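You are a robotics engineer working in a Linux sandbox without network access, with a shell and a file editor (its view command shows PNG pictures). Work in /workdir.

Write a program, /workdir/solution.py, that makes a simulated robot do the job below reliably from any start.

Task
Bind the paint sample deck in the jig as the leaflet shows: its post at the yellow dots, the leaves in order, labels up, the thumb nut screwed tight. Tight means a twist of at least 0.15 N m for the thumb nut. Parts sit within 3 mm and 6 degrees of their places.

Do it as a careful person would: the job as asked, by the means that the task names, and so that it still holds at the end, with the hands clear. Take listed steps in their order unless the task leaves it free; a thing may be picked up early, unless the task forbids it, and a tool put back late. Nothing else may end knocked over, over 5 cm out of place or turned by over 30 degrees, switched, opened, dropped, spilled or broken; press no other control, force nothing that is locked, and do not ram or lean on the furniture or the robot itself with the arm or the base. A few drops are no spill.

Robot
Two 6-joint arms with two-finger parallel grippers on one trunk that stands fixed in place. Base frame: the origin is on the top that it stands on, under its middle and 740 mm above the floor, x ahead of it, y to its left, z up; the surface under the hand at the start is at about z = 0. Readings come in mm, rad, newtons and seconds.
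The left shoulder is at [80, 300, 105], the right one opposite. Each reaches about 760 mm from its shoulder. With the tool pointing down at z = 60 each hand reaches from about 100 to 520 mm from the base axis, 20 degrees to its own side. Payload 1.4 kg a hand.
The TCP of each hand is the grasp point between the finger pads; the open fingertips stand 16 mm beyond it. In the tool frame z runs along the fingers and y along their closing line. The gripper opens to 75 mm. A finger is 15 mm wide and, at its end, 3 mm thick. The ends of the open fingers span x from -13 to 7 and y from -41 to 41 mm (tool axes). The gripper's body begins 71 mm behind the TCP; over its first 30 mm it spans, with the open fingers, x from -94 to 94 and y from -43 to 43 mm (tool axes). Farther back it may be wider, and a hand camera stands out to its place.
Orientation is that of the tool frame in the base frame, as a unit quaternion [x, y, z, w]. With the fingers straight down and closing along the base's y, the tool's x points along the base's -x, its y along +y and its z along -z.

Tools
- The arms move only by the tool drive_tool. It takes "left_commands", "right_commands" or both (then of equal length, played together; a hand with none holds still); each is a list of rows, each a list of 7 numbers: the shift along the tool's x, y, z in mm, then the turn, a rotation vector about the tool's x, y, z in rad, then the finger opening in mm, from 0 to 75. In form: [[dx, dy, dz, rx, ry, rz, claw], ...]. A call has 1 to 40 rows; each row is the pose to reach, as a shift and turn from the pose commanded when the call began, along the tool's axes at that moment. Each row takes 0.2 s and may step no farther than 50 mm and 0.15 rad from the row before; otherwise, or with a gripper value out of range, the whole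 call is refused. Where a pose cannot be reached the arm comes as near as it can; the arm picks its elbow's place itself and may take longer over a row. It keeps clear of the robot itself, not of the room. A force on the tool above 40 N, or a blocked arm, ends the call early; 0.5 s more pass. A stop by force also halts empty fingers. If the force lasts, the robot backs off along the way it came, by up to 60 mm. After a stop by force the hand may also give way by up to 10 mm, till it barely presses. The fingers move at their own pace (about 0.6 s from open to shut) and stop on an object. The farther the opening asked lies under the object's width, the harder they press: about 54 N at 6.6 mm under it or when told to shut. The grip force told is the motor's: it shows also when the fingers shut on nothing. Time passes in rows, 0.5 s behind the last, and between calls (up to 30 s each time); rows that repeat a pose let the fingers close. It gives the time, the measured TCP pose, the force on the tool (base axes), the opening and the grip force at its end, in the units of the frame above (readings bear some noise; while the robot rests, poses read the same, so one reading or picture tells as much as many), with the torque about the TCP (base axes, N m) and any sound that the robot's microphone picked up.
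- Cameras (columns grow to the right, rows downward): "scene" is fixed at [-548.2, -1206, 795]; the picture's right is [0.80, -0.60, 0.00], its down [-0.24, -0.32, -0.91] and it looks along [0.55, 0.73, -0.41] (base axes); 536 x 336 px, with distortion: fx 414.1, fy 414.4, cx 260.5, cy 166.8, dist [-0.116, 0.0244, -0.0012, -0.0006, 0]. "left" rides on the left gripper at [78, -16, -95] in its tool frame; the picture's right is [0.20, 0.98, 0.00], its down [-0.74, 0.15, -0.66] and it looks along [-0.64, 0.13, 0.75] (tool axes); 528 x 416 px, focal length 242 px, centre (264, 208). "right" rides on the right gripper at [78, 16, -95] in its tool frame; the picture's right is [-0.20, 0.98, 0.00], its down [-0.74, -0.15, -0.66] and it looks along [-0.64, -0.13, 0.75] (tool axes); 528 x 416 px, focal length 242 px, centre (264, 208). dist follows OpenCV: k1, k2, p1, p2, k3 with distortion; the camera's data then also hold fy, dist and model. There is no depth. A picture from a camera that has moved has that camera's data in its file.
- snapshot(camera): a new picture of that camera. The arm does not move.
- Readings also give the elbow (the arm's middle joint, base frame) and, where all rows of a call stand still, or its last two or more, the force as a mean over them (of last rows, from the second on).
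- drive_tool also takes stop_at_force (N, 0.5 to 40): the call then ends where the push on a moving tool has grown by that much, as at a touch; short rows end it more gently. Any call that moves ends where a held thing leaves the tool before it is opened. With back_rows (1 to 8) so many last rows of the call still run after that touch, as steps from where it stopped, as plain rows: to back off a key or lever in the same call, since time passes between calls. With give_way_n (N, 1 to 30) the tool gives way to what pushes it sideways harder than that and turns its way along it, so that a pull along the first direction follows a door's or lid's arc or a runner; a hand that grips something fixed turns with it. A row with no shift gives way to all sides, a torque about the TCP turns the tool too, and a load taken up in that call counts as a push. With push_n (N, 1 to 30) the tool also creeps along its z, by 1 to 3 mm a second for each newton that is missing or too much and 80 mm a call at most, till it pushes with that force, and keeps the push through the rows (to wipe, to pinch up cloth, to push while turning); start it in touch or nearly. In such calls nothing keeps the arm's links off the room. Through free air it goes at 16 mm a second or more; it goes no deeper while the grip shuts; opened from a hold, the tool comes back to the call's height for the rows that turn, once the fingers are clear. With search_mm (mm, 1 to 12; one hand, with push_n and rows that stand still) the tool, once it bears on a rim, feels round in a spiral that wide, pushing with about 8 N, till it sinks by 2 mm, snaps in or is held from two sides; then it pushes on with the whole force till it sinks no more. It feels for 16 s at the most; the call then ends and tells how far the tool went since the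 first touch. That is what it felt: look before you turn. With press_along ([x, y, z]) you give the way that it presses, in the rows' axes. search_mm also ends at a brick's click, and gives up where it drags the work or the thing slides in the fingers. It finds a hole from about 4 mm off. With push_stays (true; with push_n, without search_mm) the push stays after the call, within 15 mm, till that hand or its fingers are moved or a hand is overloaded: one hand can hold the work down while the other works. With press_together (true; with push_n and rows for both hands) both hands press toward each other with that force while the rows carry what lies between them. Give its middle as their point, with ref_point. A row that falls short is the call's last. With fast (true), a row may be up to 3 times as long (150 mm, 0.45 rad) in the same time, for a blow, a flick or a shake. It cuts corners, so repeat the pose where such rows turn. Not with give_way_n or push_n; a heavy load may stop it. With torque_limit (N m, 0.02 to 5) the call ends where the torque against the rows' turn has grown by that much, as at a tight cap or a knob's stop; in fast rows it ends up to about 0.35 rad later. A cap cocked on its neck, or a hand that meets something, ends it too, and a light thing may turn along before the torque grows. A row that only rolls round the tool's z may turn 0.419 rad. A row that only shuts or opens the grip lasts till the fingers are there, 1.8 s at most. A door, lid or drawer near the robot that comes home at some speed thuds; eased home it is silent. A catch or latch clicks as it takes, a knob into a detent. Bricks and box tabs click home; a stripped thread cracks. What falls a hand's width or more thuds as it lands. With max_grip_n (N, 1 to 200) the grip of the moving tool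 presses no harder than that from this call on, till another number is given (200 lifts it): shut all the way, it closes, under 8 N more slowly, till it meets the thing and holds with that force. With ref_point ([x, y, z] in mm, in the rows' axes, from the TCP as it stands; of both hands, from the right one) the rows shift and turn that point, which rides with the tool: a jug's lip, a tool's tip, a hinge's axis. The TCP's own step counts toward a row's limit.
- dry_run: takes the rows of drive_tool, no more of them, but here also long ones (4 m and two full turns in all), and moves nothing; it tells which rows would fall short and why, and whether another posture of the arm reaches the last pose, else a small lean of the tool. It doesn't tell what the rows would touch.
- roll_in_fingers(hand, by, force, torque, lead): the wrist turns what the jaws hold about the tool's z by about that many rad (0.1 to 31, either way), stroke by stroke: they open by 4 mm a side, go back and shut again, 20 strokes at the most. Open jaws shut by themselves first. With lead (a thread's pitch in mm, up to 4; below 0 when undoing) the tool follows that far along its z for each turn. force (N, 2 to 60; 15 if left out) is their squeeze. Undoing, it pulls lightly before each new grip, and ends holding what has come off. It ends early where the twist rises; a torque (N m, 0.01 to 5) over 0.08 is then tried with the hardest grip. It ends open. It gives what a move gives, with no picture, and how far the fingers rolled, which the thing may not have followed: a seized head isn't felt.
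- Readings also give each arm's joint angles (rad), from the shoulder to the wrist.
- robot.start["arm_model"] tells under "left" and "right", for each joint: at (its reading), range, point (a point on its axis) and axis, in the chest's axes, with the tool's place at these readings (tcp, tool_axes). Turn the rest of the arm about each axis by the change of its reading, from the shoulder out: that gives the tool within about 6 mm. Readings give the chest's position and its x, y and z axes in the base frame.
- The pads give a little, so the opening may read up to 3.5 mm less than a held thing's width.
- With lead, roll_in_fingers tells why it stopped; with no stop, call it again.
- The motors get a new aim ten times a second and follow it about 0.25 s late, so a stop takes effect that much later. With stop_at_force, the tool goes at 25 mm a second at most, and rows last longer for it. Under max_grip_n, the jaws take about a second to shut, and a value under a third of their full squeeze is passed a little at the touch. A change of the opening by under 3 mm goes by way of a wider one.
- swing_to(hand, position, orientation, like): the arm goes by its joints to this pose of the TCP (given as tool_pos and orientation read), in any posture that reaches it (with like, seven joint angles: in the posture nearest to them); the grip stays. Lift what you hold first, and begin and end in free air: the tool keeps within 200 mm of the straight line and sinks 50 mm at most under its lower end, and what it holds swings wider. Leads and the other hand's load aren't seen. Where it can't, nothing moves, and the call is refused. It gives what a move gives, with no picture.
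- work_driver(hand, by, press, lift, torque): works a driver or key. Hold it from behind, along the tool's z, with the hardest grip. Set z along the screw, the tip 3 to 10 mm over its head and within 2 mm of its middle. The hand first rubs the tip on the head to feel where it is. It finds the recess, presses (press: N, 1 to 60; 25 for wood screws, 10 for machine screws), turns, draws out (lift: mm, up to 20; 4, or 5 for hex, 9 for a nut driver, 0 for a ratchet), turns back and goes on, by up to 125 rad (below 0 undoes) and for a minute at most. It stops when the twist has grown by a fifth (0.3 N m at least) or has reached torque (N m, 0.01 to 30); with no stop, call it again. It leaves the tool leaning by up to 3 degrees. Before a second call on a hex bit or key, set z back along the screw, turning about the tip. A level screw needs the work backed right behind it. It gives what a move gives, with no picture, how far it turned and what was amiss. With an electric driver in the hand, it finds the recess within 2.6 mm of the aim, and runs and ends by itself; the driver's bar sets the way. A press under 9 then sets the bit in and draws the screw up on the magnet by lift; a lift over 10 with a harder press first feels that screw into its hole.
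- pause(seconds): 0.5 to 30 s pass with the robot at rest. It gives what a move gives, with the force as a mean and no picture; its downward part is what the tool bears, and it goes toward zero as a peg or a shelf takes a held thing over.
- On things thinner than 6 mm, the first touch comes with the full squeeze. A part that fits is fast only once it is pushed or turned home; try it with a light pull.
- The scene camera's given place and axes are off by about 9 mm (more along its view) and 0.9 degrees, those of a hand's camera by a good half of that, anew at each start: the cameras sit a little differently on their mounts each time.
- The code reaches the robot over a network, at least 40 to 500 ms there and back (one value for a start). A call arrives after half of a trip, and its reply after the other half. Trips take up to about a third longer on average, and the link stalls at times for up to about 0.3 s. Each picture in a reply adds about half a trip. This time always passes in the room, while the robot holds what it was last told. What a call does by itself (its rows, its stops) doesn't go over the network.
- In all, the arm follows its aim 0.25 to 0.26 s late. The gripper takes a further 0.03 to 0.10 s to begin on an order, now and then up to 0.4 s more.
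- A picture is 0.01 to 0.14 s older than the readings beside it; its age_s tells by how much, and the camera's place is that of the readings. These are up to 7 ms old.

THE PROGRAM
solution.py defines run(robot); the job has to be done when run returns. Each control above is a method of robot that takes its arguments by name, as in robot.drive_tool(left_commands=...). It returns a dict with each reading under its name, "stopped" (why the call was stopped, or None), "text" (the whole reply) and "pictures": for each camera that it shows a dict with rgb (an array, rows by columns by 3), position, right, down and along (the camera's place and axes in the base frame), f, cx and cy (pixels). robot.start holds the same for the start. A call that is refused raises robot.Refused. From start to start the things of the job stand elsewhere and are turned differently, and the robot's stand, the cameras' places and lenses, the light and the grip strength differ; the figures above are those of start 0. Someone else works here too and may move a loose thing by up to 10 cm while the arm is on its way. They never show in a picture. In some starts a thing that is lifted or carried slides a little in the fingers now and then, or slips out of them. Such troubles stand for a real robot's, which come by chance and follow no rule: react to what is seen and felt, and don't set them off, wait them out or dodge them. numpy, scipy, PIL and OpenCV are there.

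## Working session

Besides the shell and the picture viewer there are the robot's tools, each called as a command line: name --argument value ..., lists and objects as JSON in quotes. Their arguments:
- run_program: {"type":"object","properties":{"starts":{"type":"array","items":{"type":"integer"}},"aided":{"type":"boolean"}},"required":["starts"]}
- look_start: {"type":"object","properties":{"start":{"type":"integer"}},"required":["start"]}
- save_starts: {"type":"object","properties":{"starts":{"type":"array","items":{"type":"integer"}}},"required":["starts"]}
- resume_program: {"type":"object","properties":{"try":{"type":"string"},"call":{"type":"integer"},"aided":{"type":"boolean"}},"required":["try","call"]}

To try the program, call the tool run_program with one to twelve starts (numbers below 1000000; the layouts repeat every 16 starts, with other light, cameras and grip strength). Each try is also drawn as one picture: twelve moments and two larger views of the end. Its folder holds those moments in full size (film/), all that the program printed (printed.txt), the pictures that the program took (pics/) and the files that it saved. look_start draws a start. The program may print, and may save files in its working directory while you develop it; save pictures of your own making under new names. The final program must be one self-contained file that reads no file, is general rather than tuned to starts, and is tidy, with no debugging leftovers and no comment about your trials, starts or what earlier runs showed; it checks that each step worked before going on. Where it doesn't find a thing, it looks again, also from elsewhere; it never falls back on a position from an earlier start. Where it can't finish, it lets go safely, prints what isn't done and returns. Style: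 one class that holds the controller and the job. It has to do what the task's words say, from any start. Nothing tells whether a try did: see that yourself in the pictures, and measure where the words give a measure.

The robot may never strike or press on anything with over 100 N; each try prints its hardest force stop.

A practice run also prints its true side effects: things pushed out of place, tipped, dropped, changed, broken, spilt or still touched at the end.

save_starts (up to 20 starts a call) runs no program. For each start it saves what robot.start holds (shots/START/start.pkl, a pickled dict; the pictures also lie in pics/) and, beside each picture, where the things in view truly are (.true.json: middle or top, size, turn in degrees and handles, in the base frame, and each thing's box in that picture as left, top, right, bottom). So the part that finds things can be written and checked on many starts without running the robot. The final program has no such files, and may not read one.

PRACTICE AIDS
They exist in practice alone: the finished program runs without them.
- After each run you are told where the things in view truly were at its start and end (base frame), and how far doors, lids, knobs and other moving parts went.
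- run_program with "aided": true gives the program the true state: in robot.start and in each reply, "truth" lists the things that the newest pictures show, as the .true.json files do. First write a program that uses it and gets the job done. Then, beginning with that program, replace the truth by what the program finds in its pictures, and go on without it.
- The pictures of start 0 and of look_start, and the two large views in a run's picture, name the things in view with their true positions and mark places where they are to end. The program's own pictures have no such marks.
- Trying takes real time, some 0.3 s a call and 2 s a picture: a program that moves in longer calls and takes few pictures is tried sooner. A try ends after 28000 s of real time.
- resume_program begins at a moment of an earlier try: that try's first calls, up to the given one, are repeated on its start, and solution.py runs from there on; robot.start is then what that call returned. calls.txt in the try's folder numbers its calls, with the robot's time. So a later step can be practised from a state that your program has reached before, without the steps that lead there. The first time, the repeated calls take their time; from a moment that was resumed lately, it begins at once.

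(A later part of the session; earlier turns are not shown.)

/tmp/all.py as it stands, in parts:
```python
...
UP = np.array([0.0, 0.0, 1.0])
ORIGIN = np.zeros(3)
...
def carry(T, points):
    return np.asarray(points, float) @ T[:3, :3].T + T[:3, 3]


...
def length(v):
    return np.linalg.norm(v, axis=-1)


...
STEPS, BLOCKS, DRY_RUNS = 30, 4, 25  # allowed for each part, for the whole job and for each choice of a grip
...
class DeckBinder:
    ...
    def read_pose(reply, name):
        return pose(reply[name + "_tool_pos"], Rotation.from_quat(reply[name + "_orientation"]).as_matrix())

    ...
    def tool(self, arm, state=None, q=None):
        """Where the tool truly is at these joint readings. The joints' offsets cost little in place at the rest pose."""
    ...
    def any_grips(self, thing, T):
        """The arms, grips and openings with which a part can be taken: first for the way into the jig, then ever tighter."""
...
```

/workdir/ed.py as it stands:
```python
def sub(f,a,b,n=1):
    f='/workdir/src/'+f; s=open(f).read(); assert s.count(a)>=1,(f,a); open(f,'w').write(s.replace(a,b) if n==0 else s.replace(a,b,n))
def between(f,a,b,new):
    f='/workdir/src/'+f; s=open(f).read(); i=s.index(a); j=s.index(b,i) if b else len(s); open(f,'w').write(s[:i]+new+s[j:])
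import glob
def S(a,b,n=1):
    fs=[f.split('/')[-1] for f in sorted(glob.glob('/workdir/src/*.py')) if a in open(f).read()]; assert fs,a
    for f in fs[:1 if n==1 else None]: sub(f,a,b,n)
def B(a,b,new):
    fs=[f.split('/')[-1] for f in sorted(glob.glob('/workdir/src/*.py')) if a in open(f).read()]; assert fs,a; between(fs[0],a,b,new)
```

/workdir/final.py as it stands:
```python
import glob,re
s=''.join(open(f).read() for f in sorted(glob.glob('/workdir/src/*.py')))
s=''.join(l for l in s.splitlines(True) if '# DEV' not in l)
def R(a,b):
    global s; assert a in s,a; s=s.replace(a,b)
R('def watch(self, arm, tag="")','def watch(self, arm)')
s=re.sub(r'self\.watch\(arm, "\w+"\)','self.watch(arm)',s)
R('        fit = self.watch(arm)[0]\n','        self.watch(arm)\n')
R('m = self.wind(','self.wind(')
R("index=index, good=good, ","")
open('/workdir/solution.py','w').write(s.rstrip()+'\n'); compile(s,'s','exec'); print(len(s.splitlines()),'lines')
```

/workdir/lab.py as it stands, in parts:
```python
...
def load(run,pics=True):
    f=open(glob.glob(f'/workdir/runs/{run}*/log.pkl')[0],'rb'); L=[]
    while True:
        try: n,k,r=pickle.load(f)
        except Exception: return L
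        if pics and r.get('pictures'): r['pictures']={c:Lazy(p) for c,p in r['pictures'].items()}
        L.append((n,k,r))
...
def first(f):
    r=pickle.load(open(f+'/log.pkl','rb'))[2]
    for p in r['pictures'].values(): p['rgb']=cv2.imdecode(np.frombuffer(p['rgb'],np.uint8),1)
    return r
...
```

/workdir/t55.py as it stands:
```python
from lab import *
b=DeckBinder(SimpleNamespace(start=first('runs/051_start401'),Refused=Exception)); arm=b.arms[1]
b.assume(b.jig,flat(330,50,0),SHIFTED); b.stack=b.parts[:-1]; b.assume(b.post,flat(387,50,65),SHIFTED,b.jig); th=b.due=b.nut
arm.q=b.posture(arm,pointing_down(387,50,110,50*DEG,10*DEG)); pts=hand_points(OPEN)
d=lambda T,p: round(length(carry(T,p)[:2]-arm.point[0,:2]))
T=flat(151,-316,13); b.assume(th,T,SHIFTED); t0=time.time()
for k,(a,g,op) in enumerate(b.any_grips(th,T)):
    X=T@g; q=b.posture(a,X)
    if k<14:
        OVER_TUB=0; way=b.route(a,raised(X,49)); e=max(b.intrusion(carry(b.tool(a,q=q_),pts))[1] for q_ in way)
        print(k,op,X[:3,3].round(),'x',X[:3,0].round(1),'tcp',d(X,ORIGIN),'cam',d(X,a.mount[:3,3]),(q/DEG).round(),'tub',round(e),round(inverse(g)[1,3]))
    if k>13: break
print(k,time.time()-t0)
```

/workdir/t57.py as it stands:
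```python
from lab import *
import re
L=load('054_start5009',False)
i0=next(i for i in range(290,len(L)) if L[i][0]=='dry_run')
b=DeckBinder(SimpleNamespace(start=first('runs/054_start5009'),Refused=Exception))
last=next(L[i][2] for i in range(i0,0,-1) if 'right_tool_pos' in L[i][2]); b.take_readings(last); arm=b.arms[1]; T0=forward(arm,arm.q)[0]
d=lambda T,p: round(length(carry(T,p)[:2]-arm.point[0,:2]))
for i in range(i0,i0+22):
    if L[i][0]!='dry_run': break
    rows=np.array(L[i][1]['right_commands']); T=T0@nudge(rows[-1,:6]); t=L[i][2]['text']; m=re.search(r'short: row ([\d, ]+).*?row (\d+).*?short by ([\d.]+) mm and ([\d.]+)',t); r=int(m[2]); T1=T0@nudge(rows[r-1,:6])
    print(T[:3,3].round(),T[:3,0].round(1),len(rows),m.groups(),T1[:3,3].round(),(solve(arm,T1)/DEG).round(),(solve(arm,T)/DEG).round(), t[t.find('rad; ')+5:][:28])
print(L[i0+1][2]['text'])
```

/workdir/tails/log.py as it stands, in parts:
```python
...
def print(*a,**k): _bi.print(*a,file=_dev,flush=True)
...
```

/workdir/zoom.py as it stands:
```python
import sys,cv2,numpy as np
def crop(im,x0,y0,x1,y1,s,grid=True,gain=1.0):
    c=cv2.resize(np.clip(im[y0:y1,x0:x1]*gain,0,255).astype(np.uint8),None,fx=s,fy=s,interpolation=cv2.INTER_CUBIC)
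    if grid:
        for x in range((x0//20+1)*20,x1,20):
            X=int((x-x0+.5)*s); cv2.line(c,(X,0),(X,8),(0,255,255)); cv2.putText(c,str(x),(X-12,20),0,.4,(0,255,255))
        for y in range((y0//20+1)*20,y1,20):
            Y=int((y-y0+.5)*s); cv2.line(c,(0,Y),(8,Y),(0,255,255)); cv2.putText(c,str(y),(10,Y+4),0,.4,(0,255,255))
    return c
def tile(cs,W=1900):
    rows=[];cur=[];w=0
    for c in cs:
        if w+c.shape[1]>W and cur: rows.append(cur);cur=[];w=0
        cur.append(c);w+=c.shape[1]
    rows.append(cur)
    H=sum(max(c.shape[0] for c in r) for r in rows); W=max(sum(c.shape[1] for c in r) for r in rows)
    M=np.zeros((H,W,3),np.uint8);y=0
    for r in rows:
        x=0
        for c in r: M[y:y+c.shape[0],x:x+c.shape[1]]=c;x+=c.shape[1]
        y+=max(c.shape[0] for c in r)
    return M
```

```bash
cd /workdir && sed -i 's/range(290,len(L))/range(380,len(L))/' t57.py && timeout 40 python3 t57.py
```

```text
[ 146. -324.   14.] [-0.1 -0.9 -0.3] 11 ('8, 9, 10, 11 ', '8', '6.0', '0.017') [ 150. -321.   96.] [-16. -47. 138.  86.  74. -96.] [ -27.  -42.  155.   71.   70. -111.] no clear posture reaches the
[ 156. -324.   14.] [-0.1 -0.9 -0.3] 13 ('11, 12, 13 ', '11', '21.0', '0.052') [ 156. -325.   70.] [ -25.  -40.  142.   82.   70. -109.] [ -25.  -39.  155.   68.   70. -108.] no clear posture reaches the
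[ 147. -321.   15.] [-0.1 -1.  -0.3] 11 ('8, 9, 10, 11 ', '8', '6.0', '0.017') [ 148. -320.   97.] [-12. -47. 138.  86.  76. -93.] [-16. -46. 156.  69.  74. -99.] no clear posture reaches the
[ 157. -321.   15.] [-0.1 -1.  -0.3] 11 ('9, 10, 11 ', '9', '21.0', '0.0') [ 157. -322.   70.] [-15. -43. 143.  80.  74. -98.] [-15. -43. 155.  67.  74. -97.] no clear posture reaches the
[ 153. -319.   15.] [ 0.5  0.9 -0.2] 15 ('12, 13, 14, 15 ', '12', '4.0', '0.035') [ 155. -325.   97.] [-26. -48. 138.  83.  98.  89.] [-14. -46. 156.  69. 103. 105.] no clear posture reaches the
[ 162. -323.   15.] [ 0.5  0.9 -0.2] 15 ('13, 14, 15 ', '13', '16.0', '0.035') [ 162. -324.   70.] [-15. -43. 143.  79. 103. 103.] [-15. -43. 155.  66. 103. 103.] no clear posture reaches the
[ 147. -320.   15.] [-0.4 -0.9 -0.3] 13 ('10, 11, 12, 13 ', '10', '12.0', '0.017') [ 147. -321.   98.] [-17. -46. 137.  84.  74. -79.] [-16. -48. 157.  66.  74. -78.] no clear posture reaches the
[ 156. -324.   15.] [-0.4 -0.9 -0.3] 13 ('11, 12, 13 ', '11', '25.0', '0.0') [ 156. -325.   70.] [-18. -45. 143.  76.  74. -79.] [-17. -45. 156.  64.  74. -79.] no clear posture reaches the
[ 146. -323.   15.] [-0.4 -0.8 -0.4] 13 ('10, 11, 12, 13 ', '10', '11.0', '0.017') [ 147. -324.   98.] [-27. -46. 137.  86.  69. -89.] [-28. -47. 157.  68.  69. -91.] no clear posture reaches the
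[ 155. -327.   15.] [-0.4 -0.8 -0.4] 13 ('11, 12, 13 ', '11', '27.0', '0.0') [ 155. -328.   70.] [-28. -44. 143.  79.  69. -91.] [-28. -43. 156.  66.  69. -90.] no clear posture reaches the
[ 144. -327.   14.] [-0.4 -0.8 -0.4] 14 ('11, 12, 13, 14 ', '11', '11.0', '0.017') [ 147. -325.   97.] [-31. -47. 138.  86.  68. -91.] [ -40.  -43.  156.   71.   65. -103.] no clear posture reaches the
[ 153. -331.   14.] [-0.4 -0.8 -0.4] 14 ('12, 13, 14 ', '12', '27.0', '0.035') [ 153. -331.   70.] [ -38.  -41.  143.   82.   64. -102.] [ -38.  -40.  155.   68.   64. -102.] no clear posture reaches the
[ 153. -318.   15.] [ 0.1  1.  -0.2] 14 ('11, 12, 13, 14 ', '11', '6.0', '0.052') [ 153. -319.   98.] [-14. -47. 137.  83. 103.  83.] [-14. -49. 157.  66. 103.  84.] no clear posture reaches the
[ 163. -318.   15.] [ 0.1  1.  -0.2] 14 ('12, 13, 14 ', '12', '14.0', '0.0') [ 163. -319.   71.] [-13. -45. 143.  76. 103.  85.] [-13. -45. 156.  63. 103.  85.] no clear posture reaches the
[ 152. -310.   13.] [ 0.2  0.9 -0.4] 14 ('11, 12, 13, 14 ', '11', '8.0', '0.052') [ 155. -316.   97.] [ -5. -49. 138.  83. 107.  90.] [ 10. -44. 156.  70. 113. 109.] no clear posture reaches the
[ 162. -311.   14.] [ 0.2  0.9 -0.4] 14 ('12, 13, 14 ', '12', '19.0', '0.052') [ 162. -312.   69.] [  8. -42. 143.  81. 113. 107.] [  8. -41. 156.  68. 113. 107.] no clear posture reaches the
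[ 153. -314.   15.] [ 0.2  0.9 -0.3] 14 ('11, 12, 13, 14 ', '11', '7.0', '0.052') [ 154. -318.   98.] [ -9. -48. 138.  83. 106.  87.] [ -2. -47. 157.  68. 109.  96.] no clear posture reaches the
[ 163. -315.   15.] [ 0.2  0.9 -0.3] 14 ('12, 13, 14 ', '12', '15.0', '0.0') [ 163. -316.   70.] [ -2. -45. 143.  78. 109.  96.] [ -2. -44. 156.  65. 109.  96.] no clear posture reaches the
[ 151. -309.   15.] [-0.2  0.9 -0.4] 13 ('10, 11, 12, 13 ', '10', '15.0', '0.087') [ 152. -311.   98.] [  8. -50. 139.  84. 113.  85.] [ 11. -52. 158.  68. 113.  88.] no clear posture reaches the
[ 160. -306.   15.] [-0.2  0.9 -0.4] 13 ('10, 11, 12, 13 ', '10', '5.0', '0.035') [ 161. -307.   98.] [ 11. -47. 138.  83. 113.  88.] [ 11. -49. 157.  65. 114.  89.] no clear posture reaches the
[ 152. -317.   16.] [-0.5  0.8 -0.3] 11 ('8, 9, 10, 11 ', '8', '4.0', '0.017') [ 152. -318.   99.] [-15. -50. 138.  76.  98.  42.] [-14. -53. 158.  60.  98.  43.] no clear posture reaches the
[ 160. -309.   16.] [-0.5  0.8 -0.3] 11 ('9, 10, 11 ', '9', '23.0', '0.0') [ 160. -310.   72.] [ -9. -50. 145.  71.  99.  48.] [ -9. -50. 157.  59.  99.  48.] no clear posture reaches the
right hand would fall short: row 11, 12, 13 (row 11: the arm would meet the robot's body; short by 21.0 mm and 0.052 rad; no clear posture reaches the last pose from here; it does with the tool turned by [-0.332, 0.401, 0.105] rad about the base axes)
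```

```bash
cd /workdir && cat > e60.py <<'EOF'
from ed import *
S("if stretch < 620 and tool[1, 3] / arm.point[0, 1] > -0.5 and tool[2, 2] < -0.7:","if stretch < 620 and body > 112 and camera > 80 and tool[1, 3] / arm.point[0, 1] > -0.5 and tool[2, 2] < -0.7:")
S("STEPS, BLOCKS, DRY_RUNS = 30, 4, 25  # allowed for each part, for the whole job and for each choice of a grip","STEPS, REFUSALS, BLOCKS = 30, 40, 4  # steps and refused grips allowed for each part, blocked moves for the whole job")
S("itertools.islice(self.any_grips(thing, T), DRY_RUNS):","itertools.islice(self.any_grips(thing, T), REFUSALS - thing.refusals):")
S("""                    return arm, grip, opening
        thing.tries += 1
""","""                    return arm, grip, opening
            thing.refusals += 1
        thing.tries += 1
""")
S("rounds=0, tries=0,\n","rounds=0, tries=0, refusals=0,\n")
S("if thing in self.stack or self.blocks >= BLOCKS:","if thing in self.stack or thing.refusals >= REFUSALS or self.blocks >= BLOCKS:")
EOF
python3 e60.py && python3 final.py && python3 lint.py; cat > t58.py <<'EOF'
from lab import *
b=DeckBinder(SimpleNamespace(start=first('runs/051_start401'),Refused=Exception)); arm=b.arms[1]
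d=lambda T,p: round(length(carry(T,p)[:2]-arm.point[0,:2]))
for run in ['051_start401','051_start407','051_start415','052_start418','052_start421','052_start420']:
    Ts=[b.read_pose(r,'right') for n,k,r in load(run,False) if n=='drive_tool' and 'right_tool_pos' in r]
    print(run,min(d(T,-90*UP) for T in Ts),min(d(T,arm.mount[:3,3]) for T in Ts))
EOF
sed -i 's/if k<14:/if k<45:/; s/if k>13: break/if k>44 or time.time()-t0>15: break/; s/OVER_TUB=0; way=.*/e=0/; s/.cam.,d(X/"body",d(X,-90*UP),"cam",d(X/' t55.py; (timeout 30 python3 t58.py & timeout 30 python3 t55.py | cut -c1-120; wait)
```

```text
1575 lines
no blank before level 199
051_start401 119 89
051_start407 104 62
051_start415 138 61
052_start418 149 91
052_start421 141 90
052_start420 141 91
0 19.0 [ 155. -308.   14.] x [-0.4 -0.6  0.7] tcp 96 body 136 cam 88 [ 35.  19. 138.  66. 107. -18.] tub 0 0
1 19.0 [ 155. -308.   16.] x [-0.4 -0.6  0.7] tcp 96 body 136 cam 88 [ 35.  18. 137.  67. 107. -18.] tub 0 0
2 19.0 [ 155. -309.   14.] x [-0.4 -0.7  0.6] tcp 96 body 131 cam 82 [ 34.  13. 140.  65. 106. -20.] tub 0 0
3 19.0 [ 155. -309.   17.] x [-0.4 -0.7  0.6] tcp 96 body 131 cam 82 [ 34.  12. 139.  65. 106. -20.] tub 0 0
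4 19.0 [ 149. -325.   14.] x [0.1 0.7 0.7] tcp 93 body 118 cam 110 [-70.  14. 144.  63.  69.  23.] tub 0 0
5 19.0 [ 150. -324.   14.] x [0.1 0.8 0.6] tcp 93 body 114 cam 108 [-68.   8. 146.  62.  70.  25.] tub 0 0
6 19.0 [ 149. -325.   16.] x [0.1 0.7 0.7] tcp 93 body 118 cam 110 [-70.  13. 144.  64.  69.  23.] tub 0 0
7 19.0 [ 150. -324.   17.] x [0.1 0.8 0.6] tcp 93 body 114 cam 108 [-68.   7. 146.  63.  70.  25.] tub 0 0
8 11.0 [ 157. -311.   14.] x [-0.6 -0.5  0.6] tcp 98 body 144 cam 88 [ 21.  17. 135.  67. 102. -15.] tub 0 0
9 11.0 [ 158. -310.   14.] x [-0.5 -0.5  0.7] tcp 98 body 150 cam 97 [ 22.  22. 132.  69. 103. -13.] tub 0 0
10 11.0 [ 157. -311.   17.] x [-0.6 -0.5  0.6] tcp 98 body 144 cam 88 [ 21.  16. 134.  68. 102. -15.] tub 0 0
11 11.0 [ 158. -310.   16.] x [-0.5 -0.5  0.7] tcp 98 body 150 cam 97 [ 22.  22. 132.  70. 103. -13.] tub 0 0
12 9.0 [ 153. -325.   14.] x [-0.1  0.7  0.7] tcp 96 body 136 cam 115 [-55.  19. 138.  66.  73.  18.] tub 0 0
13 9.0 [ 152. -324.   14.] x [-0.1  0.8  0.6] tcp 96 body 131 cam 110 [-54.  13. 140.  65.  74.  20.] tub 0 0
14 9.0 [ 152. -324.   15.] x [-0.1  0.8  0.6] tcp 95 body 126 cam 106 [-53.   7. 142.  63.  75.  23.] tub 0 0
15 9.0 [ 153. -325.   16.] x [-0.1  0.7  0.7] tcp 96 body 136 cam 115 [-55.  18. 137.  67.  73.  18.] tub 0 0
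16 9.0 [ 152. -323.   16.] x [-0.2  0.9  0.5] tcp 95 body 121 cam 104 [-51.   1. 144.  62.  76.  25.] tub 0 0
17 9.0 [ 152. -324.   17.] x [-0.1  0.8  0.6] tcp 96 body 131 cam 110 [-54.  12. 139.  65.  74.  20.] tub 0 0
18 9.0 [ 152. -322.   16.] x [-0.2  0.9  0.4] tcp 95 body 115 cam 103 [-50.  -5. 145.  61.  78.  28.] tub 0 0
19 9.0 [ 152. -324.   18.] x [-0.1  0.8  0.6] tcp 95 body 126 cam 106 [-53.   6. 141.  64.  75.  23.] tub 0 0
20 9.0 [ 152. -323.   18.] x [-0.2  0.9  0.5] tcp 95 body 121 cam 104 [-51.   0. 143.  63.  76.  25.] tub 0 0
21 9.0 [ 152. -322.   19.] x [-0.2  0.9  0.4] tcp 95 body 115 cam 103 [-50.  -6. 145.  62.  78.  28.] tub 0 0
22 9.0 [ 159. -313.   14.] x [-0.7 -0.3  0.6] tcp 100 body 153 cam 94 [  9.  19. 131.  69.  97.  -9.] tub 0 0
23 9.0 [ 158. -313.   15.] x [-0.8 -0.3  0.6] tcp 99 body 147 cam 84 [  8.  14. 134.  67.  97. -10.] tub 0 0
24 9.0 [ 159. -316.   15.] x [-0.8  0.   0.6] tcp 100 body 151 cam 89 [ -4.  15. 132.  68.  92.  -3.] tub 0 0
25 9.0 [ 159. -313.   14.] x [-0.7 -0.2  0.7] tcp 100 body 160 cam 105 [  9.  25. 129.  71.  98.  -8.] tub 0 0
26 9.0 [ 159. -316.   14.] x [-0.8  0.   0.6] tcp 101 body 158 cam 100 [ -4.  21. 129.  70.  92.  -3.] tub 0 0
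27 9.0 [ 159. -313.   17.] x [-0.7 -0.3  0.6] tcp 100 body 153 cam 94 [  9.  19. 131.  70.  97.  -9.] tub 0 0
28 9.0 [ 160. -316.   14.] x [-0.7  0.   0.7] tcp 101 body 164 cam 111 [ -4.  26. 127.  72.  93.  -3.] tub 0 0
29 9.0 [ 158. -313.   18.] x [-0.8 -0.3  0.6] tcp 99 body 147 cam 84 [  8.  13. 133.  68.  97. -10.] tub 0 0
30 9.0 [ 159. -316.   18.] x [-0.8  0.   0.6] tcp 100 body 151 cam 89 [ -4.  15. 132.  69.  92.  -3.] tub 0 0
31 9.0 [ 159. -313.   16.] x [-0.7 -0.2  0.7] tcp 100 body 160 cam 105 [  9.  24. 128.  72.  98.  -8.] tub 0 0
32 9.0 [ 159. -316.   17.] x [-0.8  0.   0.6] tcp 101 body 158 cam 100 [ -4.  20. 129.  71.  92.  -3.] tub 0 0
33 9.0 [ 154. -322.   16.] x [-0.4  0.8  0.5] tcp 97 body 132 cam 98 [-39.   5. 139.  64.  80.  18.] tub 0 0
34 9.0 [ 160. -316.   16.] x [-0.7  0.   0.7] tcp 101 body 164 cam 111 [ -4.  25. 127.  73.  93.  -3.] tub 0 0
35 9.0 [ 154. -321.   16.] x [-0.5  0.8  0.4] tcp 97 body 125 cam 93 [-38.  -0. 141.  62.  81.  20.] tub 0 0
36 9.0 [ 154. -322.   18.] x [-0.4  0.8  0.5] tcp 97 body 132 cam 98 [-39.   5. 139.  65.  80.  18.] tub 0 0
37 9.0 [ 154. -321.   17.] x [-0.5  0.8  0.3] tcp 96 body 119 cam 89 [-36.  -6. 144.  61.  82.  22.] tub 0 0
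38 9.0 [ 154. -321.   19.] x [-0.5  0.8  0.4] tcp 97 body 125 cam 93 [-38.  -1. 141.  63.  81.  20.] tub 0 0
39 9.0 [ 153. -320.   17.] x [-0.5  0.8  0.3] tcp 95 body 112 cam 87 [-35. -12. 146.  60.  84.  25.] tub 0 0
40 9.0 [ 154. -321.   19.] x [-0.5  0.8  0.3] tcp 96 body 119 cam 89 [-36.  -7. 143.  62.  82.  22.] tub 0 0
41 9.0 [ 153. -320.   20.] x [-0.5  0.8  0.3] tcp 95 body 112 cam 87 [-35. -13. 145.  61.  84.  25.] tub 0 0
41 2.613504648208618
```

```bash
cd /workdir && cat > t58.py <<'EOF'
from lab import *
b=DeckBinder(SimpleNamespace(start=first('runs/051_start401'),Refused=Exception)); arm=b.arms[1]
d=lambda T,p: round(length(carry(T,p)[:2]-arm.point[0,:2]))
for run in ['051_start407','051_start415']:
    for i,(n,k,r) in enumerate(load(run,False)):
        if n=='drive_tool' and k.get('right_commands') and 'max_grip_n' in k and k['right_commands'][0][6]==0:
            T=b.read_pose(r,'right')
            if d(T,ORIGIN)<230: print(run,i,T[:3,3].round(),r['right_width'],'tcp',d(T,ORIGIN),'body',d(T,-90*UP),'cam',d(T,arm.mount[:3,3]))
EOF
timeout 30 python3 t58.py; for s in 407 415; do awk '/^thumb nut call/{p=1} p{print}' runs/051_start$s/dev.txt | awk '/plan/{print n, $0; exit} /dry/{n++}'; done
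```

```text
051_start407 29 [ 100. -161.   40.] 5.0 tcp 145 body 133 cam 138
051_start407 320 [ 270. -238.   32.] 44.9 tcp 219 body 223 cam 274
051_start407 346 [ 192. -186.   33.] 21.0 tcp 174 body 164 cam 109
051_start407 387 [ 171. -239.   27.] 23.5 tcp 127 body 134 cam 190
051_start415 25 [  97. -162.   23.] 45.0 tcp 142 body 141 cam 109
051_start415 42 [ 112. -167.   20.] 45.3 tcp 143 body 143 cam 91
051_start415 352 [ 266. -230.   31.] 45.0 tcp 217 body 226 cam 277
051_start415 380 [ 195. -184.   30.] 20.3 tcp 178 body 166 cam 97
051_start415 407 [ 159. -281.   32.] 25.1 tcp 101 body 154 cam 94
13   plan right -4 10 [ 168.57 -243.38   21.73] 9 [ -0.  -1. -11.] 19.0
   plan right 18 70 [ 149.28 -284.83   15.92] 39 [ 4. -2. -8.] 19.0
```

```bash
cd /workdir && for d in runs/051_* runs/052_* runs/053_* runs/054_*; do echo $d $(find $d -type f -printf '%TH:%TM\n' | sort | sed -n '1p;$p' | tr '\n' ' '); done; cp solution.py old/final_b.py; grep -c DEV solution.py
```

```text
runs/051_start400 00:00 11:23
runs/051_start401 00:00 11:33
runs/051_start403 00:00 11:26
runs/051_start407 00:00 11:26
runs/051_start408 00:00 11:26
runs/051_start409 00:00 11:29
runs/051_start411 00:00 11:24
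runs/051_start415 00:00 11:26
runs/052_start418 00:00 12:05
runs/052_start420 00:00 12:09
runs/052_start421 00:00 12:01
runs/052_start422 00:00 12:05
runs/052_start426 00:00 12:07
runs/052_start427 00:00 12:07
runs/052_start428 00:00 12:01
runs/052_start429 00:00 12:17
runs/052_start430 00:00 12:04
runs/053_start5008 00:00 13:10
runs/053_start5009 00:00 16:39
runs/053_start5011 00:00 12:58
runs/053_start5015 00:00 13:01
runs/053_start5016 00:00 13:00
runs/053_start5017 00:00 12:56
runs/053_start5019 00:00 13:14
runs/053_start5023 00:00 13:02
runs/054_start5009 00:00 17:17
0
```

```bash
cd /workdir && cmp solution.py old/final_b.py && python3 -c "import ast;ast.parse(open('solution.py').read());print('ok')"
```

```text
ok
```

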